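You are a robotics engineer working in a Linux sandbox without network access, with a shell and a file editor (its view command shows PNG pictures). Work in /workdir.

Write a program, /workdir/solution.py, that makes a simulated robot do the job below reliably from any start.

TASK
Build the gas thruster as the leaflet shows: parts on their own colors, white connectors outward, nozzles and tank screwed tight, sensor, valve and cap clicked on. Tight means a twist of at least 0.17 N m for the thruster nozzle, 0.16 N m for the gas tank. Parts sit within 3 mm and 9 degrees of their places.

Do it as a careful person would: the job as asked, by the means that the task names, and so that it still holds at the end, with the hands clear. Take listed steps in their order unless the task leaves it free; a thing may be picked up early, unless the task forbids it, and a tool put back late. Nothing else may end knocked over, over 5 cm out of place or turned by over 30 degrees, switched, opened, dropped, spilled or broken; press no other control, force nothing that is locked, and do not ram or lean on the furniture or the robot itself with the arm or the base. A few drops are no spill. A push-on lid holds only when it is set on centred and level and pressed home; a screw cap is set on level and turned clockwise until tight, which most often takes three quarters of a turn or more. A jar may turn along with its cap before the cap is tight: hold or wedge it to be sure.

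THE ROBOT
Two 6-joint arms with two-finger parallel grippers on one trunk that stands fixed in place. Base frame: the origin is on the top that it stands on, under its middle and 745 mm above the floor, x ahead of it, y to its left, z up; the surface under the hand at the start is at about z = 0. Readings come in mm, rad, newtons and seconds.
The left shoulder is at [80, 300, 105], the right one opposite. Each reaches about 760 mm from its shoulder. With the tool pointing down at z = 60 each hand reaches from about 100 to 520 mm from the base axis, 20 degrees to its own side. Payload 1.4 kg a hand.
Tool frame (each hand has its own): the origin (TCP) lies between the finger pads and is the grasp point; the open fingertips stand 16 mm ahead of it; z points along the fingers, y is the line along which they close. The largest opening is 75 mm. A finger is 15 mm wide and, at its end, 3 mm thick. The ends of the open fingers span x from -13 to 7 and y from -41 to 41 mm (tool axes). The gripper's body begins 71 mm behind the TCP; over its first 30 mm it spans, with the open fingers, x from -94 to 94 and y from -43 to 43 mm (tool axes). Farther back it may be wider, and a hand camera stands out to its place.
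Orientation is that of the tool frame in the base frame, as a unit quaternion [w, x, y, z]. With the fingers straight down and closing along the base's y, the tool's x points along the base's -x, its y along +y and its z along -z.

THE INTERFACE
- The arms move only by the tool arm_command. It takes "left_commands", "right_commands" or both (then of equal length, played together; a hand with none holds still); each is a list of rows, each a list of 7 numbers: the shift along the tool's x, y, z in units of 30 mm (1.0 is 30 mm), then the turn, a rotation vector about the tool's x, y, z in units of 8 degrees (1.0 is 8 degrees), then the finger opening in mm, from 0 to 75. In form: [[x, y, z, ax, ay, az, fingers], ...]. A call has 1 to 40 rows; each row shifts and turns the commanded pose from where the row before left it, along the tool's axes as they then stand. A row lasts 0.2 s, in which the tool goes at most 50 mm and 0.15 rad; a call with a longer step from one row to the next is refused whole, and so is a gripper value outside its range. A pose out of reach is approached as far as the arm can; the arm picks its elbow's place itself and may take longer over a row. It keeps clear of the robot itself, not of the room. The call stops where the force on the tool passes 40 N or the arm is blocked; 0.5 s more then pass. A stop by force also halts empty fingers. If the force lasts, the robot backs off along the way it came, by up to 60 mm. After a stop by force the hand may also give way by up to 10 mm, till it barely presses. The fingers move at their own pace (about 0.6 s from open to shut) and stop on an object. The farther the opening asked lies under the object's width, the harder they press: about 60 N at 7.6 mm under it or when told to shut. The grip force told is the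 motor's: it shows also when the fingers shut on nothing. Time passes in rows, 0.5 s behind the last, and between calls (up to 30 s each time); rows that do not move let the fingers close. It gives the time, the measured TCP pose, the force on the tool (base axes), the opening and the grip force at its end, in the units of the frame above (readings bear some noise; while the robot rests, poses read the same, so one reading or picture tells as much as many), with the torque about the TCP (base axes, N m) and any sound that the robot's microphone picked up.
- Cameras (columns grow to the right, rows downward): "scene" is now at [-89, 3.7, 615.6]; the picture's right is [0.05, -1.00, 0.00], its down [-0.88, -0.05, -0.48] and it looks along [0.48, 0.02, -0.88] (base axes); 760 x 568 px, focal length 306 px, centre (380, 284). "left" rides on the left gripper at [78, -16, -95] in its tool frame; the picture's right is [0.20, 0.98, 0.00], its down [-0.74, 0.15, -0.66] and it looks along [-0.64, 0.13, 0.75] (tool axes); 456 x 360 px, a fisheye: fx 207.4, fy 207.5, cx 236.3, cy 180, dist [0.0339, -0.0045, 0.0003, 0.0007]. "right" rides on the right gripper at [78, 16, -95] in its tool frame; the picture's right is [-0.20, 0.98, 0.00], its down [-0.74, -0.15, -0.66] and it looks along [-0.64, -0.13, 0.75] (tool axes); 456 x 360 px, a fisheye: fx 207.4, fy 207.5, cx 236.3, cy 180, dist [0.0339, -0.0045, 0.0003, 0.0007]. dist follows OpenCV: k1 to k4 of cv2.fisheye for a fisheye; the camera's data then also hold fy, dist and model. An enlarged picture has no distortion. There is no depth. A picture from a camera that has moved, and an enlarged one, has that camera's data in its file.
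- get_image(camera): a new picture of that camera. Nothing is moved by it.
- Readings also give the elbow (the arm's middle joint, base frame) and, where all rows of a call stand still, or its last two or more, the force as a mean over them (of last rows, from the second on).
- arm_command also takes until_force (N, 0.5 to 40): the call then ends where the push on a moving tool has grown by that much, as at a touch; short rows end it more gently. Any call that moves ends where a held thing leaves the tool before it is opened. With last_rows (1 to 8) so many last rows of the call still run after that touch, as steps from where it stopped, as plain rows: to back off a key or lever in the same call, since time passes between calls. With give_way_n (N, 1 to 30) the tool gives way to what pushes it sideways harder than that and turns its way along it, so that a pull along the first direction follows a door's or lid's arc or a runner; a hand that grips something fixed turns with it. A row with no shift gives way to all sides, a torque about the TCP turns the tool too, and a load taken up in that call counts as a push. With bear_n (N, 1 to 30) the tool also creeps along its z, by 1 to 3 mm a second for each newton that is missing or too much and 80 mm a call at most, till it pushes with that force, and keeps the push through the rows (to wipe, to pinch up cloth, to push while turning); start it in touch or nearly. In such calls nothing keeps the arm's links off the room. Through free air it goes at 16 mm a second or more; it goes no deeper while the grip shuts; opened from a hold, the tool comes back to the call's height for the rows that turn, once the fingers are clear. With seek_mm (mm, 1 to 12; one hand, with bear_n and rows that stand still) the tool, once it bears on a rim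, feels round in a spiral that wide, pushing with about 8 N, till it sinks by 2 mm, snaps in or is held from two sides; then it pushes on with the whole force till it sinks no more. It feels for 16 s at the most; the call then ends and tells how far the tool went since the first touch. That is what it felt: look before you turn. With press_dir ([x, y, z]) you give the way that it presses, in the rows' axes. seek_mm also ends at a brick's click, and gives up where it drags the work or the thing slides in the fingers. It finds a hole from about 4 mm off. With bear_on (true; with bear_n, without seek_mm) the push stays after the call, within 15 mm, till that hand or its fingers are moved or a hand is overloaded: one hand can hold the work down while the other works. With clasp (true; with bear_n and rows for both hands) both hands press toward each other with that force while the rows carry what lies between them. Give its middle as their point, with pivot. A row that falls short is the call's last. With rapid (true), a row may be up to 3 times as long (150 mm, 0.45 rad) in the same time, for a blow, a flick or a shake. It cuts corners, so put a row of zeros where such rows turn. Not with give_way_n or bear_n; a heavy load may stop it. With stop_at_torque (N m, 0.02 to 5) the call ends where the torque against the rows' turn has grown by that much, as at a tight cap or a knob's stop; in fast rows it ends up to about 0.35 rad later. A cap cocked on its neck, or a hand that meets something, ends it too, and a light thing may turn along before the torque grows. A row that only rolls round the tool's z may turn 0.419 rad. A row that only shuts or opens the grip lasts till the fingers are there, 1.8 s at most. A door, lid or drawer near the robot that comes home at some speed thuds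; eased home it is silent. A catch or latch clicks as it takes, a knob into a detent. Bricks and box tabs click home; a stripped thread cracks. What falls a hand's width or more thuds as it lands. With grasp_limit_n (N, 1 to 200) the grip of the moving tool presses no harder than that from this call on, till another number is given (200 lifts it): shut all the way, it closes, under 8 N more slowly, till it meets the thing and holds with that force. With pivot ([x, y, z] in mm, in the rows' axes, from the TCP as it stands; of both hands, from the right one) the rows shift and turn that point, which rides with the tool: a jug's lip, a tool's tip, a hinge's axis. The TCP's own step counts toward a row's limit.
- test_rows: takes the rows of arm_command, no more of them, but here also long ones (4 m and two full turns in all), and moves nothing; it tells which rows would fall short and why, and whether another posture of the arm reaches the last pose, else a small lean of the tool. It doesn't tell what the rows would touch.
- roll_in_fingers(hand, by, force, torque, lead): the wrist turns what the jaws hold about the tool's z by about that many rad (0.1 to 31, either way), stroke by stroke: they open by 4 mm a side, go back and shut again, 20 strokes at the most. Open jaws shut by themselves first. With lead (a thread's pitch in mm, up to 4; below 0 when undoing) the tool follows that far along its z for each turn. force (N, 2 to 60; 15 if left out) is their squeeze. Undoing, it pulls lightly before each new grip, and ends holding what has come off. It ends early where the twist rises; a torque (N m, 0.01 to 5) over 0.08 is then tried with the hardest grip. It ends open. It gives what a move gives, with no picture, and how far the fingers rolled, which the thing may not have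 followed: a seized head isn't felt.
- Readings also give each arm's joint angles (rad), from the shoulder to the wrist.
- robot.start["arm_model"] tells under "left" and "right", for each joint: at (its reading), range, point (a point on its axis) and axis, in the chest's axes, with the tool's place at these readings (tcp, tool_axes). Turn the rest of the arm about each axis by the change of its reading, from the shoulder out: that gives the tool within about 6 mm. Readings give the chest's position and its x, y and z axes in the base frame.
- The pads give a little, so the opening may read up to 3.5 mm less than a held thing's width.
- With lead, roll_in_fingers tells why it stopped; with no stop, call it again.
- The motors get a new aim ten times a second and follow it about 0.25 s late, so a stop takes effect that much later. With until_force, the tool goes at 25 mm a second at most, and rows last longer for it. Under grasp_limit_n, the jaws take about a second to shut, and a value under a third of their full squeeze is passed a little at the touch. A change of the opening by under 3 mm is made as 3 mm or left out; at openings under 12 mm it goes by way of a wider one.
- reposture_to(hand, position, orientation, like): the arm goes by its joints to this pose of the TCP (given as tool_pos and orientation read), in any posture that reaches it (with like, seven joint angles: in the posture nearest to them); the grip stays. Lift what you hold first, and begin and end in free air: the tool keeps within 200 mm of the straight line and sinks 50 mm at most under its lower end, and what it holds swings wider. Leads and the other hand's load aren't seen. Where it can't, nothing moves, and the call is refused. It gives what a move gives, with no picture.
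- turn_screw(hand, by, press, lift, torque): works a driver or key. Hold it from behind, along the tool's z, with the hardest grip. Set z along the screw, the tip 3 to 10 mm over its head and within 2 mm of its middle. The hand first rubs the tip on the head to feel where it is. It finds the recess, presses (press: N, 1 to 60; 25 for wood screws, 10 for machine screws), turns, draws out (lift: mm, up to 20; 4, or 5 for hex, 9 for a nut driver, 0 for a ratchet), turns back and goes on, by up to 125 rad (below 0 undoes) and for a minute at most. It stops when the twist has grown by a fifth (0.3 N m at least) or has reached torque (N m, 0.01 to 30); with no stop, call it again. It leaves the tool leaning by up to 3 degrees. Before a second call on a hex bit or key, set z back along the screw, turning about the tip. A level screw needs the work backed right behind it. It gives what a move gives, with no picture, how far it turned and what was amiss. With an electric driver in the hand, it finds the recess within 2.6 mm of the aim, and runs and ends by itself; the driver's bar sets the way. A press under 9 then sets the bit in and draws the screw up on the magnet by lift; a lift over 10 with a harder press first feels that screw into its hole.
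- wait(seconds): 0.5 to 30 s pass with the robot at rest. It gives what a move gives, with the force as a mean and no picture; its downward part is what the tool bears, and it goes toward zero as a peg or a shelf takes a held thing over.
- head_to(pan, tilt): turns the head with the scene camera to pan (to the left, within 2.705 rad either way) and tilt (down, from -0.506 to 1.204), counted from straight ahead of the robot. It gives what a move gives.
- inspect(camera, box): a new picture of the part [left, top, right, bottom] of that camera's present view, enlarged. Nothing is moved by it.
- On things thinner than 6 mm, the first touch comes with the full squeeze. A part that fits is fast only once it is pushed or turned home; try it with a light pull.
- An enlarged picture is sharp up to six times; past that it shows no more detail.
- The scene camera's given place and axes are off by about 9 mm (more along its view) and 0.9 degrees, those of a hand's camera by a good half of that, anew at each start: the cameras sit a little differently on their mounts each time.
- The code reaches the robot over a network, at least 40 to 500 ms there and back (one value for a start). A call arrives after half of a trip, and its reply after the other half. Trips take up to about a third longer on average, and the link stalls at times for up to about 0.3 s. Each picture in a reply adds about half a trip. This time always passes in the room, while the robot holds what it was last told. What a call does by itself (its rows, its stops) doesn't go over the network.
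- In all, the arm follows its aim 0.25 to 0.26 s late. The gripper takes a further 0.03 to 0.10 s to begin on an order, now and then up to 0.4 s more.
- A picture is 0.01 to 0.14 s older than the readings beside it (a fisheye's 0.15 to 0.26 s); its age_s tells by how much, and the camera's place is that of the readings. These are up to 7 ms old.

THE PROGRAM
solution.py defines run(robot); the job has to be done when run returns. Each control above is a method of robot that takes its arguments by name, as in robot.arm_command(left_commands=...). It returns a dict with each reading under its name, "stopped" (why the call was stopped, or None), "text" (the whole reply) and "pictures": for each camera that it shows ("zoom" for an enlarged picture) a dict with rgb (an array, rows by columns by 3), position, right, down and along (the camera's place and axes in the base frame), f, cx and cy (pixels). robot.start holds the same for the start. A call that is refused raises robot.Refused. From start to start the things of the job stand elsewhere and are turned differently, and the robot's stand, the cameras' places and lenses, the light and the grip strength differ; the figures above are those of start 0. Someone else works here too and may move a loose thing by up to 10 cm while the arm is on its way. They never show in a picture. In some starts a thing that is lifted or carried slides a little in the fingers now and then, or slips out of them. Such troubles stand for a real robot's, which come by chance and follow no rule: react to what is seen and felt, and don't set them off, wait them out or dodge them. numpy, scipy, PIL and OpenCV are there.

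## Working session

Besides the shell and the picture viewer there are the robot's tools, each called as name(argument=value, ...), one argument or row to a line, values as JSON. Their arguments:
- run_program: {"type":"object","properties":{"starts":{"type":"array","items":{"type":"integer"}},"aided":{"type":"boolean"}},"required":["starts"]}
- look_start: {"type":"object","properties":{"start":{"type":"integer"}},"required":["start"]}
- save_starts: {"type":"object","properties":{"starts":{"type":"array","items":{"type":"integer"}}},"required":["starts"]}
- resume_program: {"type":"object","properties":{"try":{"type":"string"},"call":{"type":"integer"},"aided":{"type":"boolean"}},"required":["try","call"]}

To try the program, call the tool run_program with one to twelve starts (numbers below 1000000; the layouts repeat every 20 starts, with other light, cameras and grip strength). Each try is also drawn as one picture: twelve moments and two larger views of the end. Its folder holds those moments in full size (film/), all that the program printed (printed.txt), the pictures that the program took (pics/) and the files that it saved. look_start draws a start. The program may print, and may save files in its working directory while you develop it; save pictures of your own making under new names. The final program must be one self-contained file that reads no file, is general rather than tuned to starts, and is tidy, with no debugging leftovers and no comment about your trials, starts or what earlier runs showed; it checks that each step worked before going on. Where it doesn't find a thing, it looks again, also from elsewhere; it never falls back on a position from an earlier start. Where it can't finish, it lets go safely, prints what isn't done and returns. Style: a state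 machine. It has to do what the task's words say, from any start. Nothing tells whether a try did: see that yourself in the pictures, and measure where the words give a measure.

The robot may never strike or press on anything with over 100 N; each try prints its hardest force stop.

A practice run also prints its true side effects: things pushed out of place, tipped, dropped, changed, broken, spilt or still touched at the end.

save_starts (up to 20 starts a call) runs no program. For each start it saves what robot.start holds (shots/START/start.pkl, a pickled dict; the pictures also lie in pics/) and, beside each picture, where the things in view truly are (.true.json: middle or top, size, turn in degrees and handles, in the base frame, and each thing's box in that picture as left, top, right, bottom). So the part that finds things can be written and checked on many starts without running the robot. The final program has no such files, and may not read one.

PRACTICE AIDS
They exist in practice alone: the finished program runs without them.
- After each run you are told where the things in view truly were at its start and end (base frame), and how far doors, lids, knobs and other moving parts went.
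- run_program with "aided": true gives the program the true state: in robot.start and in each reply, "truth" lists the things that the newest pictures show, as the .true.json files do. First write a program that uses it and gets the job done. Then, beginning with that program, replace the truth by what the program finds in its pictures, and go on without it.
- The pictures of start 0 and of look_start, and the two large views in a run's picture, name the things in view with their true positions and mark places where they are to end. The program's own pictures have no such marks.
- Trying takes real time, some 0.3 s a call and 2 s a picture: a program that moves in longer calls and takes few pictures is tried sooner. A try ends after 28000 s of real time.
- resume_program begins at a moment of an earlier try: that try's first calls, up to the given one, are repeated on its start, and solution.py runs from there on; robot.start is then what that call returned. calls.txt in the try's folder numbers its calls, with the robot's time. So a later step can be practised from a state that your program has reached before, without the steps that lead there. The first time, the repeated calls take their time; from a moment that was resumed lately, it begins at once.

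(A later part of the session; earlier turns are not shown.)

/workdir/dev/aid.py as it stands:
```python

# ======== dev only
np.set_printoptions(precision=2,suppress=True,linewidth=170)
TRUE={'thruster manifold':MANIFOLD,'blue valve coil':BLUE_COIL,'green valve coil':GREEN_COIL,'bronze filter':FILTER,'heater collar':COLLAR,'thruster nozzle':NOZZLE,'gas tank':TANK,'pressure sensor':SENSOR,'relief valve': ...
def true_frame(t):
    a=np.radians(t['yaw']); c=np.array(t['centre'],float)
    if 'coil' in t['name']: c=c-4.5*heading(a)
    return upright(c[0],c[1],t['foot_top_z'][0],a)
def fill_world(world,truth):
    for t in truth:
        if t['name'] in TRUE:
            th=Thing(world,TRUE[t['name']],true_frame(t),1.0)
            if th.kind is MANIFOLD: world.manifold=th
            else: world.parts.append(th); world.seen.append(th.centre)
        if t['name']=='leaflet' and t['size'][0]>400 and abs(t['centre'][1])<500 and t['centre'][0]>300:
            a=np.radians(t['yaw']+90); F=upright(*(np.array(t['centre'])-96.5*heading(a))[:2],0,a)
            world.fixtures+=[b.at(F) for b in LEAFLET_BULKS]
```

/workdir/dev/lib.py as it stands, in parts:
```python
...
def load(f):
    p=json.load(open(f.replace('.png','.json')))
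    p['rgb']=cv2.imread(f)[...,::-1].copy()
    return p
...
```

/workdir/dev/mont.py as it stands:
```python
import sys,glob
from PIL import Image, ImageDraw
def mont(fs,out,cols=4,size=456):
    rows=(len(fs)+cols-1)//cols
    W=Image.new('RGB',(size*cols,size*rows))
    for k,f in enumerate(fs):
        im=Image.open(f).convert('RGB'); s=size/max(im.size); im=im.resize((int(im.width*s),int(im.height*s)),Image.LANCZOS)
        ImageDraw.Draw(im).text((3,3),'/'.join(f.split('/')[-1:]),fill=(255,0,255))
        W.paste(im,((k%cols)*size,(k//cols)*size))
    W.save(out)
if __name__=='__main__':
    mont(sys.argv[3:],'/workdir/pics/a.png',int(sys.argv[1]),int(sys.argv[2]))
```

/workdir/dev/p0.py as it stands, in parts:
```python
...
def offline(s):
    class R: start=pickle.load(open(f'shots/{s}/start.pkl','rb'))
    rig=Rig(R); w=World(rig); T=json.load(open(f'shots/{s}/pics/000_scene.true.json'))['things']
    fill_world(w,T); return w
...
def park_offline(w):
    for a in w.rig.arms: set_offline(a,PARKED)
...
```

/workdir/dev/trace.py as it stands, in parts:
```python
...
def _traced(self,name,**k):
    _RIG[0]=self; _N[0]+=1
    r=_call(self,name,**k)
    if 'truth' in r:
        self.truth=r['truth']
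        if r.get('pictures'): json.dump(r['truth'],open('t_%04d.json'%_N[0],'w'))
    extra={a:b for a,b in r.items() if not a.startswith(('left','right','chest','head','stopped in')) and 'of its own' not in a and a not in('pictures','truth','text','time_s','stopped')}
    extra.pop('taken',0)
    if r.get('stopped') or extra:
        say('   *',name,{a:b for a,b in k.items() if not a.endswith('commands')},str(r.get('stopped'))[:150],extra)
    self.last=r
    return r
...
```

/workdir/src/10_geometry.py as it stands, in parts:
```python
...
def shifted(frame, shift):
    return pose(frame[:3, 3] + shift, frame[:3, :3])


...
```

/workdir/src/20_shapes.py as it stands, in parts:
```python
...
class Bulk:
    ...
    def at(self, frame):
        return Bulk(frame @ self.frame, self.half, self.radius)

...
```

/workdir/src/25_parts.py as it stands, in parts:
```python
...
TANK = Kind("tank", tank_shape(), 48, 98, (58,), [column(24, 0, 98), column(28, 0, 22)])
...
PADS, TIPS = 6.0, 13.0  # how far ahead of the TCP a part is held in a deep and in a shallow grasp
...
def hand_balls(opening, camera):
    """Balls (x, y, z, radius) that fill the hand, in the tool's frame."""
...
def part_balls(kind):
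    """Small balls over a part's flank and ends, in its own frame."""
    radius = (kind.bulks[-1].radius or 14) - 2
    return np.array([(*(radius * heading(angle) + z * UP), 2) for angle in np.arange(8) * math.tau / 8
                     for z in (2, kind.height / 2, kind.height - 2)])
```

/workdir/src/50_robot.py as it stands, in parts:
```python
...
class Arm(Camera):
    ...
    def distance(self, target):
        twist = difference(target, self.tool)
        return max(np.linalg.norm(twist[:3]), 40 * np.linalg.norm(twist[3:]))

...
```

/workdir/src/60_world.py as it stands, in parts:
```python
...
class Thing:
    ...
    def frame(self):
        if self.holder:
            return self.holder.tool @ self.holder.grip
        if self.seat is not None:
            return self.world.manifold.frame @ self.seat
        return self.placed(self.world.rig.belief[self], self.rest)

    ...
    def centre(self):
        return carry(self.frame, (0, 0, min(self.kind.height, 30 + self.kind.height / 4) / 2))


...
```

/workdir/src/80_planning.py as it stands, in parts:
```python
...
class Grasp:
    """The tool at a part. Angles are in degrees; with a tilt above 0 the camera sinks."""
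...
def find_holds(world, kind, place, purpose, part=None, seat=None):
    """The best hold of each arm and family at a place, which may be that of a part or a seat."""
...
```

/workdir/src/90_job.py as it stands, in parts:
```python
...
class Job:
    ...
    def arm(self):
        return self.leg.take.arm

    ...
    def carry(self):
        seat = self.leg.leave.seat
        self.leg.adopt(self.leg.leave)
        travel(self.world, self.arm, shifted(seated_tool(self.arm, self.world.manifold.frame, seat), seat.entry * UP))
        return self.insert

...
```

```bash
cd /workdir; head -20 /tmp/top.txt; grep -v "== LOOK\|== CHOOSE\|== CARRY\|== FETCH\|true manifold\|check_load\|check r manifold" runs/020_start9/log.txt | cut -c1-165 | sed -n '1,200p'
```

```text
top - 03:10:14 up  4:56,  0 users,  load average: 0.00, 0.05, 0.04
  439 root      20   0   32716  24428   5648 S   0.0   0.6   0:54.23 python3.13
top - 03:10:34 up  4:57,  0 users,  load average: 0.00, 0.04, 0.04
  439 root      20   0   32716  24428   5648 S   0.4   0.6   0:54.31 python3.13
top - 03:10:54 up  4:57,  0 users,  load average: 0.00, 0.04, 0.04
  439 root      20   0   32716  24428   5648 S   0.3   0.6   0:54.38 python3.13
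top - 03:11:15 up  4:57,  0 users,  load average: 0.00, 0.03, 0.03
  439 root      20   0   32716  24428   5648 S   0.3   0.6   0:54.45 python3.13
top - 03:11:35 up  4:58,  0 users,  load average: 0.00, 0.03, 0.03
 4622 agent     20   0  407412  97924  48952 S   3.3   2.4   0:00.67 python3.13
 4630 agent     20   0  407404  98212  49252 S   3.0   2.4   0:00.61 python3.13
 4619 agent     20   0   18568  14812   8780 S   0.6   0.4   0:00.12 python3.13
 4627 agent     20   0   18568  14832   8804 S   0.6   0.4   0:00.12 python3.13
  439 root      20   0   32716  24428   5648 S   0.4   0.6   0:54.53 python3.13
top - 03:11:55 up  4:58,  0 users,  load average: 0.00, 0.03, 0.03
 4622 agent     20   0  411176 101340  48996 R   4.1   2.5   0:01.49 python3.13
 4630 agent     20   0  408552  98360  49296 S   2.3   2.4   0:01.07 python3.13
  439 root      20   0   32716  24428   5648 S   0.4   0.6   0:54.61 python3.13
 4619 agent     20   0   19772  16084   8780 S   0.4   0.4   0:00.20 python3.13
 4627 agent     20   0   18568  14836   8804 S   0.4   0.4   0:00.20 python3.13
[32 26s] plan_leg 1.1s blue coil r tilt0 lev14 spin180 at[ 230. -140.] c0.6 -> r tilt0 lev14 spin180 at[ 315. -140.] c2.3 SEAT
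[32 26s] == LEARN_ARM
[59 66s] plan_leg 1.1s blue coil r tilt0 lev14 spin180 at[ 230. -140.] c0.6 -> r tilt0 lev14 spin180 at[ 301. -144.] c2.3 SEAT
[62 73s] check FAILED: the blue coil is not where it was s0.00 n0
[62 73s] TROUBLE the blue coil is not where it was
[62 73s] == RECOVER
[68 83s] new blue valve coil [171.0, -206.0, 12.0]
[68 83s] plan_leg 1.1s blue coil r tilt0 lev14 spin180 at[ 170. -202.] c0.6 -> r tilt0 lev14 spin180 at[ 301. -144.] c2.3 SEAT
[71 89s] check r blue coil s0.89 n110 moved [-6.36 -4.28 -1.29] local [-0.2   0.07 -0.45 -0.3  -0.06 -0.23]
[78 96s] close_on gap 23.5 grip vs plan [ 0.67 -0.   -0.84]
[82 105s] == INSERT
[90 111s] sink to -7.0 () {'first': 8} calls 1 foot [ 1.37  0.38 32.99] lead [-0.14  0.07 -3.43] F [0.9 0.1 3.6] Tz -0.05
[91 117s] wiggle 7.0 foot [-0.47  0.14 29.79] lead [ 0.45 -0.28  0.21]
[92 118s] sink to -7.0 () {} calls 1 foot [-0.32  0.15 24.05] lead [ 0.61 -0.49 -4.99] F [1.9 1.6 3.6] Tz 0.0
[93 124s] wiggle 7.0 foot [-0.28  0.66 20.55] lead [ 0.26 -0.69  0.51]
[96 128s] sink to -7.0 () {} calls 3 foot [-0.16 -0.27  0.23] lead [-0.14 -0.63 -7.22] F [0.7 1.3 4.6] Tz 0.01
[96 128s] == FASTEN
[99 132s] == VERIFY
[101 132s] check_seat s0.84 n109 [-0.59 -0.04  0.04  0.05  1.48 -0.1 ]
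[103 135s] plan_leg 1.1s nozzle r tilt0 lev15 spin270 at[114. -64.] c0.6 -> r tilt0 lev15 spin180 stroke210 at[ 305. -144.] c4.0 SEAT
[106 141s] check r nozzle s0.84 n152 moved [-0.29 -0.37  0.  ] local [-0.14  0.14 -0.73  0.1  -0.01 -0.89]
[111 147s] close_on gap 22.8 grip vs plan [-0.99  0.   -0.9 ]
[115 153s] == INSERT
[124 161s] sink to -3 () {'first': 8} calls 2 foot [0.58 0.59 4.13] lead [ 0.1  -0.44 -7.1 ] F [3.2 3.  6.9] Tz -0.03
[124 161s] == FASTEN
[126 168s]   turn 210/210 total 210 moved [-0.67  0.82 -0.93] lag -0.4 F [5.8 2.8 6.4] Tz 0.11
[129 171s] comes_off False [-0.   -0.68  0.22]
[133 180s] close_on gap 22.3 grip vs plan [ 0.64  0.   -1.19]
[134 186s]   turn 210/210 total 420 moved [ 0.32 -0.65 -0.39] lag -0.6 F [2.  1.7 1.1] Tz 0.07
[138 195s] close_on gap 21.8 grip vs plan [-0.94 -0.   -0.71]
[139 201s]   turn 210/210 total 629 moved [-1.15  1.37 -0.52] lag -0.7 F [1.1 0.8 1.7] Tz 0.07
[143 210s] close_on gap 22.8 grip vs plan [-0.25  0.   -2.18]
[144 216s]   turn 209/210 total 838 moved [-0.6   0.99 -0.4 ] lag -1.1 F [ 0.6 -0.1  1.2] Tz 0.04
[148 226s] close_on gap 21.9 grip vs plan [-0.61  0.   -3.  ]
[149 232s]   turn 209/210 total 1047 moved [-1.25  1.95 -0.56] lag -1.2 F [0.9 0.7 0.2] Tz 0.08
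[153 241s] close_on gap 22.4 grip vs plan [ 0.09  0.   -3.8 ]
[155 245s]   turn 78/79 total 1125 moved [-1.96 -0.31 -1.48] lag -1.0 F [-0.1 -0.5  7.9] Tz 0.04
[157 249s]   turn 63/63 total 1188 moved [ 1.21  0.67 -0.06] lag -0.7 F [0.6 0.5 8. ] Tz 0.06
[159 253s]   turn 50/50 total 1237 moved [ 0.36 -1.05 -0.28] lag -1.2 F [-0.7  0.6  8.9] Tz 0.07
[160 254s]   turn 23/41 total 1260 moved [-0.06 -0.01  0.02] lag -0.8 F [ 1.   1.3 10.5] Tz 0.11
[164 264s] close_on gap 22.8 grip vs plan [-0.39  0.   -5.08]
[166 267s]   turn 35/36 total 1295 moved [-1.85 -1.06 -1.58] lag -1.4 F [-0.2 -0.6  8.2] Tz -0.01
[167 269s]   turn 28/29 total 1323 moved [ 0.15  0.21 -0.21] lag -1.0 F [-1.5 -1.4  7.6] Tz 0.1
[168 271s]   turn 23/23 total 1346 moved [-0.2   0.37  0.  ] lag -0.9 F [-0.4 -0.6  7.7] Tz 0.06
[169 272s]   turn 18/19 total 1364 moved [-0.16  0.35  0.09] lag -0.9 F [-0.8 -1.4  7.1] Tz 0.07
[170 274s]   turn 15/15 total 1379 moved [ 0.31 -0.21  0.1 ] lag -0.8 F [0.2 0.5 6.9] Tz 0.06
[171 275s]   turn 12/12 total 1391 moved [-0.11 -0.1   0.04] lag -0.5 F [1.8 1.4 7.9] Tz 0.01
[172 276s]   turn 9/10 total 1400 moved [0.15 0.4  0.04] lag -1.0 F [0.9 1.  7.5] Tz 0.03
[173 278s]   turn 7/8 total 1407 moved [-0.05  0.12 -0.13] lag -0.9 F [0.7 1.3 7.6] Tz 0.06
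[174 279s]   turn 6/7 total 1414 moved [-0.09 -0.2  -0.19] lag -1.3 F [1.2 1.2 7.7] Tz 0.1
[175 280s]   turn 6/7 total 1420 moved [-0.13  0.33  0.14] lag -1.2 F [0.6 0.5 7.8] Tz 0.05
[176 281s]   turn 6/7 total 1426 moved [ 0.16 -0.07 -0.17] lag -0.9 F [0.2 0.  9.2] Tz 0.06
[177 283s]   turn 6/7 total 1433 moved [ 0.11 -0.31  0.17] lag -0.9 F [0.3 2.1 8.2] Tz 0.06
[178 284s]   turn 6/7 total 1439 moved [ 0.16  0.19 -0.03] lag -1.2 F [0.9 0.6 7.8] Tz 0.08
[179 285s]   turn 6/7 total 1444 moved [-0.01  0.15 -0.12] lag -1.7 F [ 0.6 -0.1  8.3] Tz 0.13
[180 286s]   turn 6/7 total 1450 moved [0.01 0.39 0.09] lag -1.2 F [1.6 1.3 9.6] Tz 0.13
[181 287s]   turn 5/7 total 1456 moved [ 0.   -0.04 -0.07] lag -2.0 F [2.1 0.6 7.6] Tz 0.26
[182 289s]   turn 2/5 total 1458 moved [-0.02 -0.01 -0.14] lag -2.8 F [1.2 1.9 9. ] Tz 0.3
[183 290s]   turn 2/5 total 1460 moved [-0.06 -0.11  0.1 ] lag -3.2 F [2.6 0.7 9.2] Tz 0.36
[184 291s]   turn 2/5 total 1463 moved [-0.36 -0.46  0.03] lag -2.8 F [1.3 1.2 9.1] Tz 0.38
[187 296s] == VERIFY
[189 296s] check_seat s0.81 n127 [-0.01 -0.09 -0.28  0.01 -0.2   0.  ]
[191 299s] plan_leg 1.3s sensor r tilt0 lev18 spin255 at[347.  -8.] c0.7 -> r tilt0 lev18 spin0 at[ 333. -180.] c1.8 SEAT
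[194 306s] check r sensor s0.71 n70 moved [-0.1  -1.03  0.  ] local [-0.   -0.68  0.28 -0.03  0.03  1.42]
[199 312s] close_on gap 16.7 grip vs plan [ 0.75 -0.   -0.96]
[203 322s] == INSERT
[212 329s] sink to -5 () {'first': 8} calls 2 foot [-0.61  0.31  0.76] lead [ 0.65 -0.11 -4.36] F [3.8 0.9 3.9] Tz -0.03
[212 329s] == FASTEN
[213 331s]    ease moved [-0.28 -1.15 -1.17 -0.3  -0.01  0.07] lead [ -5.19  -9.45 -19.4 ] F [-1.  -0.5  9.8] Tz -0.01
[214 332s]     * arm_command {} None {'heard': 'snap'}
[214 332s]    ease moved [-0.64  0.55 -1.74 -0.02  0.08  0.01] lead [ -7.73 -15.92 -28.82] F [ 1.8  0.4 16. ] Tz 0.08
[215 334s] click calls 3
[218 338s] == VERIFY
[220 338s] check_seat s0.79 n57 [-0.45 -0.07  0.56  0.13  0.04  0.  ]
[222 341s] plan_leg 0.8s valve r tilt0 lev16 spin150 at[ 254. -204.] c0.6 -> r tilt0 lev16 spin75 at[ 418. -114.] c2.1 SEAT
[225 345s] check r valve s0.90 n79 moved [-0.94  0.06 -0.  ] local [-0.48  0.07 -0.03  0.18  0.1   0.26]
[232 352s] close_on gap 16.7 grip vs plan [-0.36  0.   -0.04]
[236 359s] == INSERT
[241 363s] sink to -5 () {'first': 8} calls 1 foot [ 0.8  -0.75  8.18] lead [-1.59  1.42 -4.75] F [-4.6 -1.1  0.8] Tz -0.03
[242 368s] wiggle 7.0 foot [ 0.08 -0.09  8.09] lead [ 0.03  0.09 -2.9 ]
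[243 374s] wiggle 8.0 foot [ 0.42 -1.19  9.34] lead [-0.4   1.22 -4.25]
[244 379s] wiggle 9.0 foot [-0.34  0.54  8.5 ] lead [ 0.18 -0.44 -2.17]
[245 385s] wiggle 10.0 foot [-0.01  0.61  8.27] lead [-0.1  -0.57 -2.78]
[245 385s] TROUBLE the valve sticks 8 mm over its seat
[245 385s] == RECOVER
[245 385s] == LIFT_OFF
[246 386s] == INSERT
[254 392s] sink to -5 () {'first': 8} calls 2 foot [ 0.41 -0.29  5.61] lead [ -0.75   0.29 -10.24] F [3.7 1.9 5.1] Tz -0.01
[255 398s] wiggle 7.0 foot [ 0.56 -1.73  6.57] lead [-0.54  1.63 -3.94]
[256 403s] wiggle 8.0 foot [ 0.18 -1.05  6.93] lead [-0.3   0.98 -3.36]
[257 409s] wiggle 9.0 foot [ 0.06 -0.49  6.89] lead [-0.03  0.7  -2.96]
[258 414s] wiggle 10.0 foot [ 0.38 -0.09  7.4 ] lead [-0.47  0.04 -3.52]
[258 414s] == FASTEN
[259 416s]    ease moved [-0.15  0.03 -4.93 -0.19  0.38 -0.12] lead [ -0.91   0.06 -24.45] F [-2.4 -1.9  8.7] Tz 0.0
[260 417s]    ease moved [ 0.07 -0.03 -2.29  0.01 -0.08  0.  ] lead [ -1.06   0.39 -38.2 ] F [-0.1  0.  14.7] Tz -0.03
[261 418s]     * arm_command {} stopped in row 3 (right hand): the force on the tool passed its limit at 40 N (the readings are from after the stop); the commanded p
[261 418s]    ease moved [ 0.22 -0.99 -1.63  0.03  0.01 -0.15] lead [0. 0. 0.] F [0.4 1.2 1.6] Tz 0.02
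[262 419s]     * reposture_to {'hand': 'right', 'position': [416.0, -105.0, 34.8], 'orientation': [0.022, -0.265, 0.964, 0.026], 'like': [0.489, 0.684, 0.0, 1.257, 1
[263 420s]     * arm_command {} None {'stops so far': '1, the hardest at 40 N'}
[263 420s] click calls 5
[264 421s]    * arm_command {} None {'stops so far': '1, the hardest at 40 N'}
[265 422s]    * arm_command {} None {'stops so far': '1, the hardest at 40 N'}
[266 424s]    * arm_command {} None {'stops so far': '1, the hardest at 40 N'}
[266 424s] == VERIFY
[268 424s] check_seat s0.80 n59 [-0.02 -0.07 -0.39 -0.21  0.07 -0.  ]
[269 428s]    * arm_command {} None {'stops so far': '1, the hardest at 40 N'}
[270 428s] plan_leg 0.2s cap r tilt18 lev15 spin315 at[ 562. -149.] c1.4 -> r tilt18 lev15 spin0 at[ 364. -199.] c4.5 SEAT
[271 429s]    * reposture_to {'hand': 'right', 'position': [279.7, -300.7, 192.6], 'orientation': [0.219, -0.005, 0.976, 0.001], 'like': [-0.003, -0.398, 0.0, 1.885,
[272 432s]    * arm_command {} None {'stops so far': '1, the hardest at 40 N'}
[273 432s] check r cap s0.86 n92 moved [ 0.3  -0.34  0.  ] local [ 0.29 -0.1  -0.11  0.02  0.09  0.15]
[274 433s]    * reposture_to {'hand': 'right', 'position': [552.6, -148.1, 59.7], 'orientation': [0.181, -0.197, 0.962, 0.054], 'like': [0.283, 0.841, 0.0, 0.897, 1.
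[275 434s]    * arm_command {} None {'stops so far': '1, the hardest at 40 N'}
[276 435s]    * arm_command {} None {'stops so far': '1, the hardest at 40 N'}
[277 436s]    * arm_command {} None {'stops so far': '1, the hardest at 40 N'}
[278 438s]     * arm_command {} None {'stops so far': '1, the hardest at 40 N'}
[278 438s] close_on gap 16.8 grip vs plan [ 0.32 -0.    0.02]
[279 439s]    * arm_command {} None {'stops so far': '1, the hardest at 40 N'}
[280 440s]    * arm_command {} None {'stops so far': '1, the hardest at 40 N'}
[282 445s]    * arm_command {} None {'stops so far': '1, the hardest at 40 N'}
[282 445s] == INSERT
[285 446s]    * reposture_to {'hand': 'right', 'position': [362.3, -191.4, 57.0], 'orientation': [0.15, 0.371, 0.916, -0.026], 'like': [0.349, 0.117, 0.0, 1.96, 0.87
[286 447s]    * arm_command {} None {'stops so far': '1, the hardest at 40 N'}
[287 448s]    * arm_command {} None {'stops so far': '1, the hardest at 40 N'}
[288 449s]    * arm_command {} None {'stops so far': '1, the hardest at 40 N'}
[289 450s]    * arm_command {} None {'stops so far': '1, the hardest at 40 N'}
[290 451s]     * arm_command {} None {'stops so far': '1, the hardest at 40 N'}
[291 452s]     * arm_command {} None {'stops so far': '1, the hardest at 40 N'}
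[291 452s] sink to -5 () {'first': 8} calls 2 foot [-0.54  0.56  0.89] lead [-0.27 -0.54 -5.81] F [0.6 0.9 4.8] Tz 0.03
[291 452s] == FASTEN
[292 454s]     * arm_command {} None {'heard': 'snap', 'stops so far': '1, the hardest at 40 N'}
[292 454s]    ease moved [-1.55  0.04 -2.01  0.13  0.29 -0.03] lead [-19.82  -5.26 -21.09] F [ 2.3  0.5 10.1] Tz 0.03
[293 455s]     * arm_command {} None {'stops so far': '1, the hardest at 40 N'}
[293 455s] click calls 2
[294 456s]    * arm_command {} None {'stops so far': '1, the hardest at 40 N'}
[295 457s]    * arm_command {} None {'stops so far': '1, the hardest at 40 N'}
[296 459s]    * arm_command {} None {'stops so far': '1, the hardest at 40 N'}
[296 459s] == VERIFY
[298 459s] check_seat s0.90 n73 [-0.31 -0.27  0.29  0.03 -0.05 -0.  ]
[299 462s]    * arm_command {} None {'stops so far': '1, the hardest at 40 N'}
[300 462s] plan_leg 0.3s filter r tilt0 lev30 spin255 at[144. -96.] c0.6 -> r tilt0 lev30 spin90 at[ 385. -150.] c1.6 SEAT
[301 463s]    * reposture_to {'hand': 'right', 'position': [281.9, -298.9, 190.3], 'orientation': [0.218, 0.001, 0.976, -0.002], 'like': [0.009, -0.391, 0.0, 1.89, 1
[302 466s]    * arm_command {} None {'stops so far': '1, the hardest at 40 N'}
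[303 466s] check r filter s0.96 n74 moved [-0.25  0.17 -0.  ] local [ 0.15  0.51 -1.04  0.09  0.08  0.02]
[304 468s]    * reposture_to {'hand': 'right', 'position': [133.2, -86.7, 70.3], 'orientation': [0.011, -0.557, 0.83, 0.034], 'like': [1.204, -0.038, 0.0, 2.075, 1.0
[305 468s]    * arm_command {} None {'stops so far': '1, the hardest at 40 N'}
[306 470s]    * arm_command {} None {'stops so far': '1, the hardest at 40 N'}
[307 471s]    * arm_command {} None {'stops so far': '1, the hardest at 40 N'}
[308 472s]     * arm_command {} None {'stops so far': '1, the hardest at 40 N'}
[308 472s] close_on gap 10.7 grip vs plan [-0.05  0.   -0.52]
[309 473s]    * arm_command {} None {'stops so far': '1, the hardest at 40 N'}
[310 474s]    * arm_command {} None {'stops so far': '1, the hardest at 40 N'}
[312 478s]    * arm_command {} None {'stops so far': '1, the hardest at 40 N'}
[312 478s] == INSERT
[315 480s]    * reposture_to {'hand': 'right', 'position': [382.1, -143.9, 73.0], 'orientation': [0.026, -0.388, 0.921, 0.023], 'like': [0.471, 0.454, 0.0, 1.463, 1.
[316 481s]    * arm_command {} None {'stops so far': '1, the hardest at 40 N'}
[317 482s]    * arm_command {} None {'stops so far': '1, the hardest at 40 N'}
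[318 483s]    * arm_command {} None {'stops so far': '1, the hardest at 40 N'}
[319 484s]    * arm_command {} None {'stops so far': '1, the hardest at 40 N'}
[320 485s]     * arm_command {} None {'stops so far': '1, the hardest at 40 N'}
[321 486s]     * arm_command {} None {'stops so far': '1, the hardest at 40 N'}
[322 487s]     * arm_command {} None {'stops so far': '1, the hardest at 40 N'}
[322 487s] sink to -7.0 () {'first': 8} calls 3 foot [ 0.59 -0.16 -1.07] lead [-0.91 -0.47 -5.93] F [2.4 1.7 4.7] Tz -0.02
[322 487s] == FASTEN
[323 488s]    * arm_command {} None {'stops so far': '1, the hardest at 40 N'}
[324 489s]    * arm_command {} None {'stops so far': '1, the hardest at 40 N'}
[325 491s]    * arm_command {} None {'stops so far': '1, the hardest at 40 N'}
[325 491s] == VERIFY
[327 491s] check_seat s0.80 n39 [ 0.37 -0.13 -0.62  0.06 -0.02  0.  ]
[328 494s]    * arm_command {} None {'stops so far': '1, the hardest at 40 N'}
[329 494s] plan_leg 1.2s tank r tilt54 lev58 spin225 at[ 721. -239.] c3.1 -> r tilt54 lev58 spin120 at[130.   0.] c3.0 STOP
[330 497s]    * reposture_to {'hand': 'right', 'position': [280.5, -297.7, 189.8], 'orientation': [0.219, -0.005, 0.976, 0.003], 'like': [0.009, -0.398, 0.0, 1.897, 
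[331 500s]    * arm_command {} None {'stops so far': '1, the hardest at 40 N'}
[332 500s] check r tank s0.85 n301 moved [ 0.03 -1.15 -0.  ] local [ 0.38 -0.5  -0.49 -0.04  0.25  0.25]
[333 501s]    * reposture_to {'hand': 'right', 'position': [664.6, -256.7, 120.9], 'orientation': [0.474, -0.142, 0.865, 0.085], 'like': [0.007, 0.661, 0.0, 1.248, 0
[334 503s]    * arm_command {} None {'stops so far': '1, the hardest at 40 N'}
[335 505s]    * arm_command {} None {'stops so far': '1, the hardest at 40 N'}
[336 506s]    * arm_command {} None {'stops so far': '1, the hardest at 40 N'}
[337 506s]    * arm_command {} None {'stops so far': '1, the hardest at 40 N'}
[338 507s]    * arm_command {} None {'stops so far': '1, the hardest at 40 N'}
[339 508s]     * arm_command {} None {'stops so far': '1, the hardest at 40 N'}
[339 508s] close_on gap 47.3 grip vs plan [-0.01 -0.    0.43]
[340 510s]    * arm_command {} None {'stops so far': '1, the hardest at 40 N'}
[341 512s]    * arm_command {} None {'stops so far': '1, the hardest at 40 N'}
[342 512s] == SET_ASIDE
[343 518s]    * arm_command {} None {'stops so far': '1, the hardest at 40 N'}
[344 519s]    * reposture_to {'hand': 'right', 'position': [147.4, -43.3, 113.2], 'orientation': [-0.239, 0.763, -0.443, -0.405], 'like': [0.834, -0.337, 0.0, 2.327,
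[345 522s]    * arm_command {} None {'stops so far': '1, the hardest at 40 N'}
[346 523s]     * arm_command {} None {'stops so far': '1, the hardest at 40 N'}
[346 523s] sink to -9 () {} calls 1 foot [ 1.49 -0.59 -1.01] lead [-1.9   0.18 -6.82] F [-1.1 -4.4  6.8] Tz -0.08
[347 524s]    * arm_command {} None {'stops so far': '1, the hardest at 40 N'}
[348 525s]    * arm_command {} None {'stops so far': '1, the hardest at 40 N'}
[349 528s]    * arm_command {} None {'stops so far': '1, the hardest at 40 N'}
[350 528s] check r tank s0.86 n318 moved [1.21 0.11 0.  ] local [ 0.15 -0.17  0.1   0.21 -0.06  0.01]
[351 533s]    * arm_command {} None {'stops so far': '1, the hardest at 40 N'}
[352 533s] LYING {'name': 'thruster nozzle', 'centre': [614.0, -279.0, 12.0], 'size': [24.0, 24.0, 34.0], 'yaw': -73.0, 'tilt': 89, 'foot_top_z': [-5.0, 28.0]}
[352 533s] plan_leg 0.2s tank r tilt0 lev58 spin120 at[132.   1.] c0.8 -> r tilt0 lev58 spin165 stroke210 at[ 384. -148.] c2.7 SEAT
[353 534s]    * reposture_to {'hand': 'right', 'position': [280.9, -299.1, 185.8], 'orientation': [0.219, -0.005, 0.976, 0.004], 'like': [0.0, -0.401, 0.0, 1.915, 1.
[354 538s]    * arm_command {} None {'stops so far': '1, the hardest at 40 N'}
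[355 538s] check r tank s0.72 n205 moved [-1.    0.31 -0.  ] local [-0.88 -0.06 -0.31  0.4   0.14 -0.02]
[356 539s]    * reposture_to {'hand': 'right', 'position': [117.6, 8.8, 133.6], 'orientation': [-0.018, 0.858, -0.512, -0.031], 'like': [1.445, 0.244, 0.0, 1.506, 1.
```

```bash
cd /workdir; sed -i "s/extra.pop('taken',0)/extra.pop('taken',0); extra.pop('stops so far',0)/" dev/trace.py; grep -v "== LOOK\|== CHOOSE\|== CARRY\|== FETCH\|true manifold\|check_load\|check r manifold\|stops so far\|reposture\|close_on" runs/020_start9/log.txt | cut -c1-135 | awk -F'[][ ]' '$2>356' | awk 'NR<8 || NR>19'; echo; grep -v "== LOOK\|== CHOOSE\|== CARRY\|== FETCH\|true manifold\|check_load\|check l manifold\|stops so far\|close_on" runs/020_start10/log.txt | cut -c1-150 | awk -F'[][ ]' '$2>172' | head -60
```

```text
[364 552s] == INSERT
[380 565s] sink to -1 () {'first': 8} calls 3 foot [ 0.56 -0.25  5.74] lead [ 2.18 -0.42 -6.72] F [4.  3.  7.3] Tz -0.04
[380 565s] == FASTEN
[382 572s]   turn 209/210 total 209 moved [ 0.23 -1.16 -1.55] lag -1.2 F [2.4 1.9 5.2] Tz 0.1
[385 576s] comes_off False [ 0.33 -0.51  0.38]
[390 591s]   turn 209/210 total 417 moved [-0.19  2.8  -0.69] lag -1.5 F [-6.8 -2.2 -4. ] Tz 0.09
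[395 607s]   turn 209/210 total 626 moved [ 0.86  1.15 -0.22] lag -1.4 F [2.6 1.1 1.3] Tz 0.11
[426 680s]   turn 10/10 total 1400 moved [ 0.24 -0.1  -0.08] lag -0.6 F [2.1 2.3 4.7] Tz 0.06
[427 682s]   turn 7/8 total 1407 moved [ 0.03  0.34 -0.07] lag -1.0 F [1.  0.  2.7] Tz 0.11
[428 683s]   turn 6/7 total 1414 moved [ 0.12 -0.02  0.15] lag -0.9 F [0.8 1.5 3.9] Tz 0.15
[429 684s]   turn 6/7 total 1420 moved [ 0.02  0.2  -0.12] lag -1.2 F [-0.6 -0.2  2.9] Tz 0.04
[430 685s]   turn 5/7 total 1425 moved [0.29 0.07 0.11] lag -1.9 F [ 0.  -0.2  3. ] Tz 0.08
[431 686s]   turn 5/7 total 1430 moved [-0.09  0.05  0.  ] lag -2.0 F [1.3 0.9 2.9] Tz 0.21
[432 688s]   turn 3/5 total 1433 moved [ 0.09 -0.04 -0.11] lag -2.1 F [2.4 2.  3.7] Tz 0.25
[433 689s]   turn 3/5 total 1436 moved [0.06 0.19 0.  ] lag -2.2 F [-0.8 -0.3  2.4] Tz 0.16
[434 690s]   turn 5/7 total 1441 moved [ 0.16 -0.2  -0.05] lag -2.2 F [-1.  -0.5  0.8] Tz 0.28
[435 691s]   turn 2/5 total 1444 moved [0.17 0.27 0.03] lag -2.6 F [ 1.  -0.6  3.8] Tz 0.26
[436 692s]   turn 3/5 total 1447 moved [ 0.03 -0.07 -0.03] lag -2.2 F [1.7 1.  3.6] Tz 0.29
[437 694s]   turn 1/5 total 1448 moved [-0.46 -0.58 -0.02] lag -3.7 F [0.4 0.4 2.1] Tz 0.43
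[438 695s]   turn 2/5 total 1450 moved [ 0.72  0.57 -0.01] lag -3.4 F [0.5 0.5 3.8] Tz 0.46
[441 700s] == VERIFY
[443 700s] check_seat s0.79 n223 [-0.03 -0.16  0.74 -0.3  -0.32 -0.  ]
[445 704s] LYING {'name': 'thruster nozzle', 'centre': [614.0, -279.0, 12.0], 'size': [24.0, 24.0, 34.0], 'yaw': -73.0, 'tilt': 89, 'fo
[445 704s] plan_leg 0.5s collar r tilt0 lev20 spin270 at[ 525. -330.] c1.0 -> r tilt0 lev20 spin120 at[ 385. -149.] c1.7 SEAT
[448 710s] check r collar s0.98 n280 moved [ 0.12 -1.25 -0.  ] local [ 0.07 -0.54  0.32  0.13  0.09  0.06]
[458 728s] == INSERT
[472 743s] sink to -7.0 () {'first': 8} calls 7 foot [ 0.48 -1.01 -0.08] lead [-1.39 -0.24 -6.91] F [3.1 2.8 5.5] Tz -0.05
[472 743s] == FASTEN
[475 748s] == VERIFY
[477 748s] check_seat s0.62 n72 [ 0.28  0.1  -0.68  1.69  0.3   0.01]
[479 752s] LYING {'name': 'thruster nozzle', 'centre': [614.0, -279.0, 12.0], 'size': [24.0, 24.0, 34.0], 'yaw': -73.0, 'tilt': 89, 'fo
[479 752s] == FINISH

[173 264s]   turn 6/7 total 1441 moved [-0.27 -0.2   0.12] lag -1.0 F [1.9 0.5 6.4] Tz -0.04
[174 265s]   turn 6/7 total 1447 moved [ 0.21  0.14 -0.01] lag -1.5 F [-1.1 -0.4  6.6] Tz 0.07
[175 266s]   turn 6/7 total 1453 moved [-0.01  0.03 -0.12] lag -1.4 F [ 1.4 -2.1  8.7] Tz 0.14
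[176 268s]   turn 6/7 total 1458 moved [-0.15  0.23  0.06] lag -1.8 F [ 0.9 -0.8  7.8] Tz 0.16
[177 269s]   turn 4/7 total 1463 moved [-0.04  0.2  -0.01] lag -2.9 F [0.9 0.3 8.9] Tz 0.29
[178 270s]   turn 2/5 total 1465 moved [ 0.23  0.2  -0.03] lag -2.7 F [ 1.  -1.1  8.1] Tz 0.31
[184 282s]   turn 2/5 total 1467 moved [-0.3   0.09 -0.3 ] lag -3.6 F [-2.   0.   6.2] Tz 0.43
[185 283s]   turn 2/5 total 1468 moved [ 0.27  0.27 -0.1 ] lag -3.7 F [-0.9 -1.1  7.5] Tz 0.46
[188 287s] == VERIFY
[190 287s] check_seat s0.83 n131 [-0.3   0.06 -1.05  0.19 -0.07  0.  ]
[192 291s] plan_leg 1.2s cap l tilt0 lev15 spin315 at[391. 139.] c0.7 -> l tilt0 lev15 spin255 at[225. 252.] c2.5 SEAT
[195 296s] check l cap s0.91 n95 moved [ 0.39 -0.18  0.  ] local [ 0.3  -0.31 -0.49  0.06  0.09  0.03]
[207 314s] == INSERT
[216 321s] sink to -5 () {'first': 8} calls 2 foot [ 0.28 -0.87  0.  ] lead [-0.23  0.2  -4.91] F [0.7 1.2 5.9] Tz -0.01
[216 321s] == FASTEN
[217 322s]     * arm_command {} None {'heard': 'snap'}
[217 322s]    ease moved [ 0.29  2.1  -1.25  0.47  0.06  0.12] lead [ -6.78   6.83 -11.98] F [ 0.4 -0.4 10.4] Tz 0.04
[218 324s] click calls 2
[221 327s] == VERIFY
[223 327s] check_seat s0.80 n69 [-0.13  0.11  0.02  0.26  0.15 -0.  ]
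[225 331s] plan_leg 0.8s sensor l tilt-9 lev18 spin165 at[463. 132.] c1.1 -> l tilt-9 lev18 spin285 at[262. 244.] c3.8 SEAT
[228 337s] check l sensor s0.78 n77 moved [ 0.39 -0.26  0.  ] local [ 0.15 -0.19 -0.24  0.01 -0.04  0.05]
[241 359s] == INSERT
[248 364s] sink to -5 () {'first': 8} calls 2 foot [ 0.37 -1.3   0.3 ] lead [-0.95 -0.51 -5.23] F [0.6 0.4 5. ] Tz 0.03
[248 364s] == FASTEN
[249 366s]    ease moved [-0.61  1.7  -0.59  0.55  0.2   0.05] lead [-12.24  12.15 -18.85] F [ 1.7  0.2 12. ] Tz 0.04
[250 368s]     * arm_command {} None {'heard': 'snap'}
[250 368s]    ease moved [-0.2   0.5  -1.21  0.26  0.05  0.21] lead [-19.02  19.32 -28.14] F [ 2.   0.  16.6] Tz 0.01
[251 370s] click calls 3
[254 374s] == VERIFY
[256 374s] check_seat s0.73 n57 [-0.16  0.16 -0.39  0.25 -0.22  0.  ]
[258 379s] plan_leg 0.4s valve l tilt36 lev16 spin75 at[625. 228.] c2.0 -> l tilt36 lev16 spin180 at[220. 151.] c7.6 SEAT
[261 384s] check l valve s0.91 n88 moved [ 0.16 -0.28  0.  ] local [ 1.33  0.03 -0.96 -0.05 -0.07  0.09]
[275 401s] == INSERT
[280 405s] sink to -5 () {'first': 8} calls 1 foot [1.05 0.17 7.98] lead [-0.79  1.   -3.77] F [-1.9 -0.4  7.8] Tz 0.01
[281 410s] wiggle 7.0 foot [1.01 0.03 7.74] lead [-0.85 -0.03 -2.72]
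[282 416s] wiggle 8.0 foot [0.78 0.12 7.59] lead [-0.74  0.07 -2.87]
[283 421s] wiggle 9.0 foot [ 0.82 -0.01  7.4 ] lead [-0.89  0.08 -2.83]
[284 426s] wiggle 10.0 foot [-1.18 -0.5   5.79] lead [ 0.96  0.45 -1.46]
[285 428s] sink to -5 () {} calls 1 foot [0.73 0.47 4.69] lead [ 0.35 -0.04 -9.59] F [-3.4  1.7 11.2] Tz 0.02
[286 433s] wiggle 7.0 foot [0.54 0.53 5.6 ] lead [-0.4  -0.52 -3.88]
[287 439s] wiggle 8.0 foot [0.71 0.59 5.48] lead [-0.75 -0.53 -2.89]
[288 444s] wiggle 9.0 foot [-0.16  0.79  5.5 ] lead [ 0.15 -0.61 -3.07]
[289 450s] wiggle 10.0 foot [-0.45 -0.15  4.9 ] lead [ 0.19 -0.03 -2.44]
[289 450s] == FASTEN
[290 452s]    ease moved [-0.15  2.71 -1.53  1.    0.21  0.19] lead [-28.91  21.84 -27.82] F [ 0.2 -0.9  9. ] Tz 0.04
[291 453s]    ease moved [-0.64  2.15 -1.82  0.54  0.03  0.31] lead [-43.74  32.82 -41.22] F [ 2.   0.9 15.4] Tz -0.01
[292 455s]     * arm_command {} None {'heard': 'snap'}
[292 455s]    ease moved [ 0.36  1.94 -4.15  0.46  0.03  0.  ] lead [-60.44  44.35 -52.26] F [ 3.4 -2.6 12.8] Tz 0.04
[293 456s] click calls 4
[296 460s] == VERIFY
[298 460s] check_seat s0.75 n9 [ 0.    0.    0.42 -1.55 -0.13 -0.  ]
[299 460s] TROUBLE arm_command was refused: row 1 steps farther than a row can; nothing moved
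[299 460s] == RECOVER
[300 460s] TROUBLE arm_command was refused: row 1 steps farther than a row can; nothing moved
[300 460s] == RECOVER
[301 460s] TROUBLE arm_command was refused: row 1 steps farther than a row can; nothing moved
[301 460s] == RECOVER
[302 460s] TROUBLE arm_command was refused: row 1 steps farther than a row can; nothing moved
[302 460s] == RECOVER
```

```bash
cd /workdir; python3 dev/mont.py 3 456 runs/020_start9/o_0332.jpg $(ls runs/020_start9/o_*.jpg | tail -5)
```

```text
(no output)
```

View /workdir/pics/a.png

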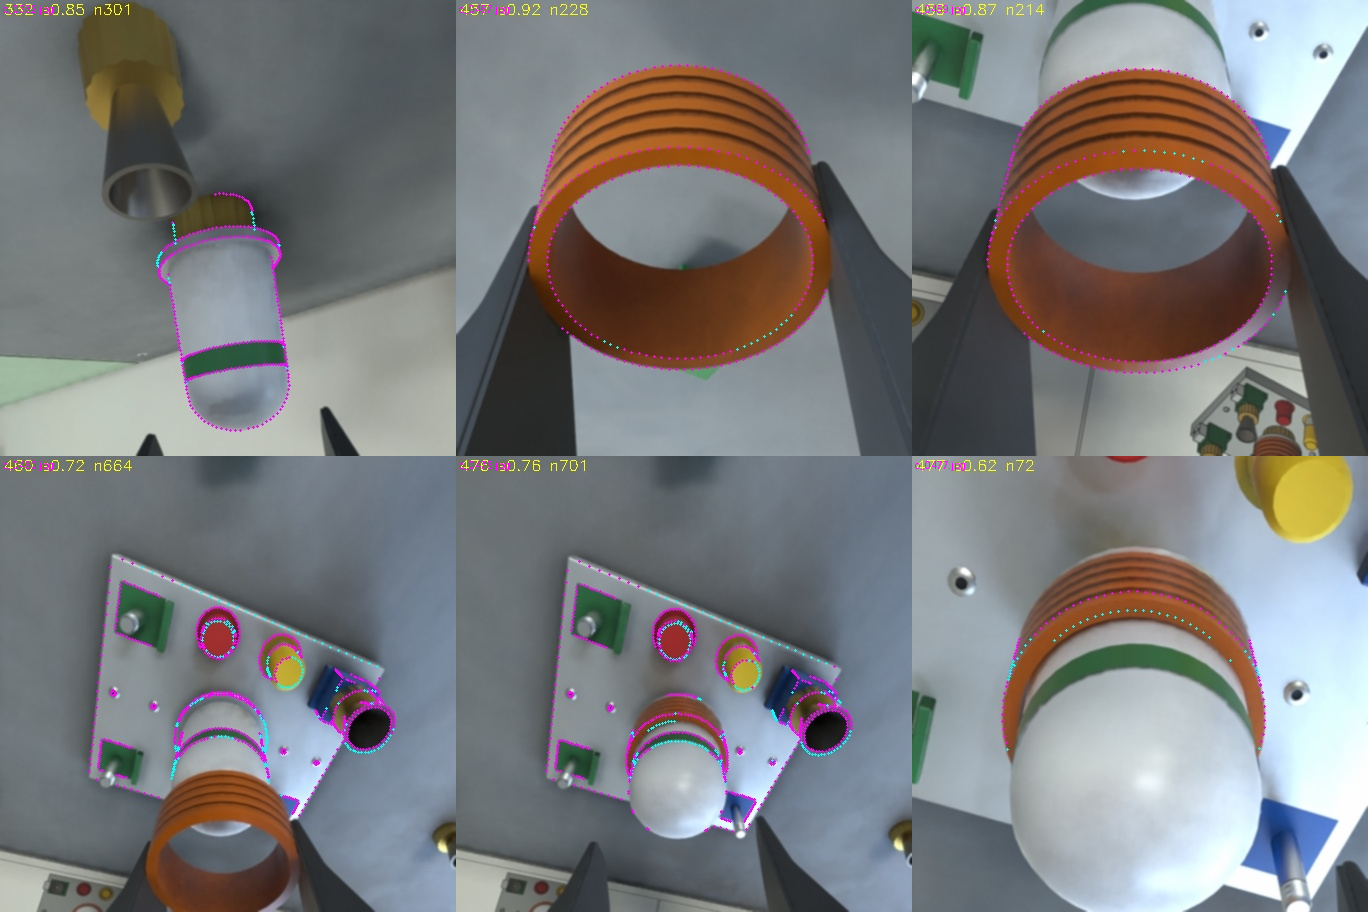

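```bash
cd /workdir; grep "check_load valve" runs/020_start9/log.txt runs/020_start10/log.txt | cut -c6-150; ls runs/020_start10/o_02[6-9]* runs/020_start9/o_02[3-6]* | tr '\n' ' '; python3 dev/mont.py 3 456 runs/020_start9/o_0237.jpg runs/020_start9/o_0247.jpg runs/020_start9/o_0268.jpg runs/020_start10/o_0276.jpg runs/020_start10/o_0297.jpg runs/020_start10/o_0298.jpg
```

```text
020_start9/log.txt:[235 355s] check_load valve s0.95 n48 gap 16.7 change [ 0.75 -0.24 -0.46 -0.18  0.32  0.  ]
020_start9/log.txt:[237 359s] check_load valve s0.86 n44 gap 16.7 change [ 0.04  0.04  0.   -0.09  0.14  0.  ]
020_start9/log.txt:[247 386s] check_load valve s0.87 n44 gap 16.7 change [ 0.06  0.    0.17  0.06  0.05 -0.  ]
020_start10/log.txt:[274 396s] check_load valve s1.00 n52 gap 16.7 change [-1.32  0.14  1.75 -0.11 -0.42  0.18]
020_start10/log.txt:[276 401s] check_load valve s0.96 n49 gap 16.7 change [-0.02 -0.09 -0.02  0.1  -0.08 -0.16]
runs/020_start10/o_0261.jpg runs/020_start10/o_0274.jpg runs/020_start10/o_0276.jpg runs/020_start10/o_0277.jpg runs/020_start10/o_0297.jpg runs/020_start10/o_0298.jpg runs/020_start9/o_0235.jpg runs/020_start9/o_0237.jpg runs/020_start9/o_0238.jpg runs/020_start9/o_0247.jpg runs/020_start9/o_0248.jpg runs/020_start9/o_0267.jpg runs/020_start9/o_0268.jpg 
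```

View /workdir/pics/a.png

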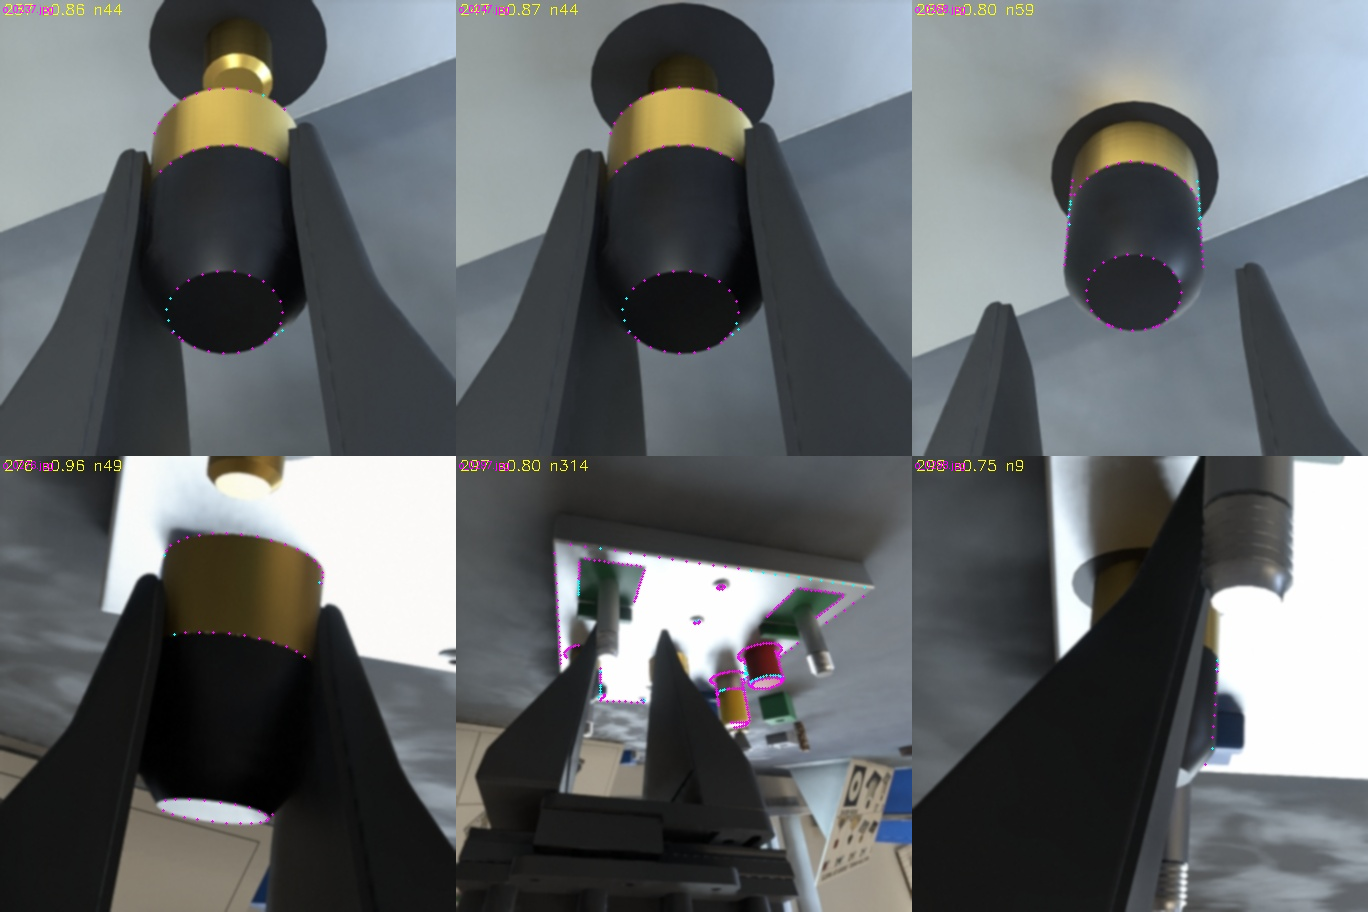

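```bash
cd /workdir; cat > dev/k9.py <<'E'
exec(open('/workdir/dev/p0.py').read().split("if __name__")[0])
w=offline(9); park_offline(w); arm=w.rig.arms[1]
tank=[p for p in w.parts if p.kind is TANK][0]; noz=min(w.parts,key=lambda p:np.linalg.norm(p.centre[:2]-[642,-271]))
H=[h for h in find_holds(w,TANK,tank.frame,'take',tank).values() if h.grasp.tilt==54 and h.grasp.depth==PADS][0]
print(H.grasp.spin,H.cost,H.way)
for g in (H.grasp,Grasp(TANK,58,PADS,54,225)):
  B=noz.kind.bulks[0].at(noz.frame); T0=tank.frame@g.frame
  for f in (0,.3,.6,1):
    T=shifted(T0,f*H.way); b=hand_balls(60,arm.mount); c=carry(T,b[:,:3]); d=B.distance(c)-b[:,3]; i=d.argmin()
    L=part_balls(TANK); dl=(B.distance(carry(shifted(tank.frame,f*H.way),L[:,:3]))-2).min()
    print(f,'hand gap %.1f'%d[i],b[i],'load gap %.1f'%dl)
E
python3 dev/k9.py; python3 - <<'E'
import json,glob
for f in sorted(glob.glob('/workdir/runs/020_start9/t_03[2-5]*.json')):
    print(f[-9:],[(t['centre'],t['tilt']) for t in json.load(open(f)) if t['name']=='thruster nozzle' and t['centre'][0]>600])
E
```

```text
225 3.488172766448379 [-48.07 -15.62  44.72]
0 hand gap 30.7 [  86.95   17.14 -104.64   21.  ] load gap 45.3
0.3 hand gap 49.2 [  86.95   17.14 -104.64   21.  ] load gap 30.3
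0.6 hand gap 63.5 [  4.44 -32.56   2.     2.56] load gap 15.3
1 hand gap 67.0 [  5. -32.  14.   2.] load gap 10.7
0 hand gap 30.7 [  86.95   17.14 -104.64   21.  ] load gap 45.3
0.3 hand gap 49.2 [  86.95   17.14 -104.64   21.  ] load gap 30.3
0.6 hand gap 63.5 [  4.44 -32.56   2.     2.56] load gap 15.3
1 hand gap 67.0 [  5. -32.  14.   2.] load gap 10.7
0326.json [([642.0, -271.0, 17.0], 0)]
0327.json [([642.0, -271.0, 17.0], 0)]
0329.json [([642.0, -271.0, 17.0], 0)]
0332.json [([642.0, -271.0, 17.0], 0)]
0342.json [([641.0, -272.0, 18.0], 5)]
0350.json [([614.0, -279.0, 12.0], 89)]
0352.json [([614.0, -279.0, 12.0], 89)]
0355.json [([614.0, -279.0, 12.0], 89)]
```

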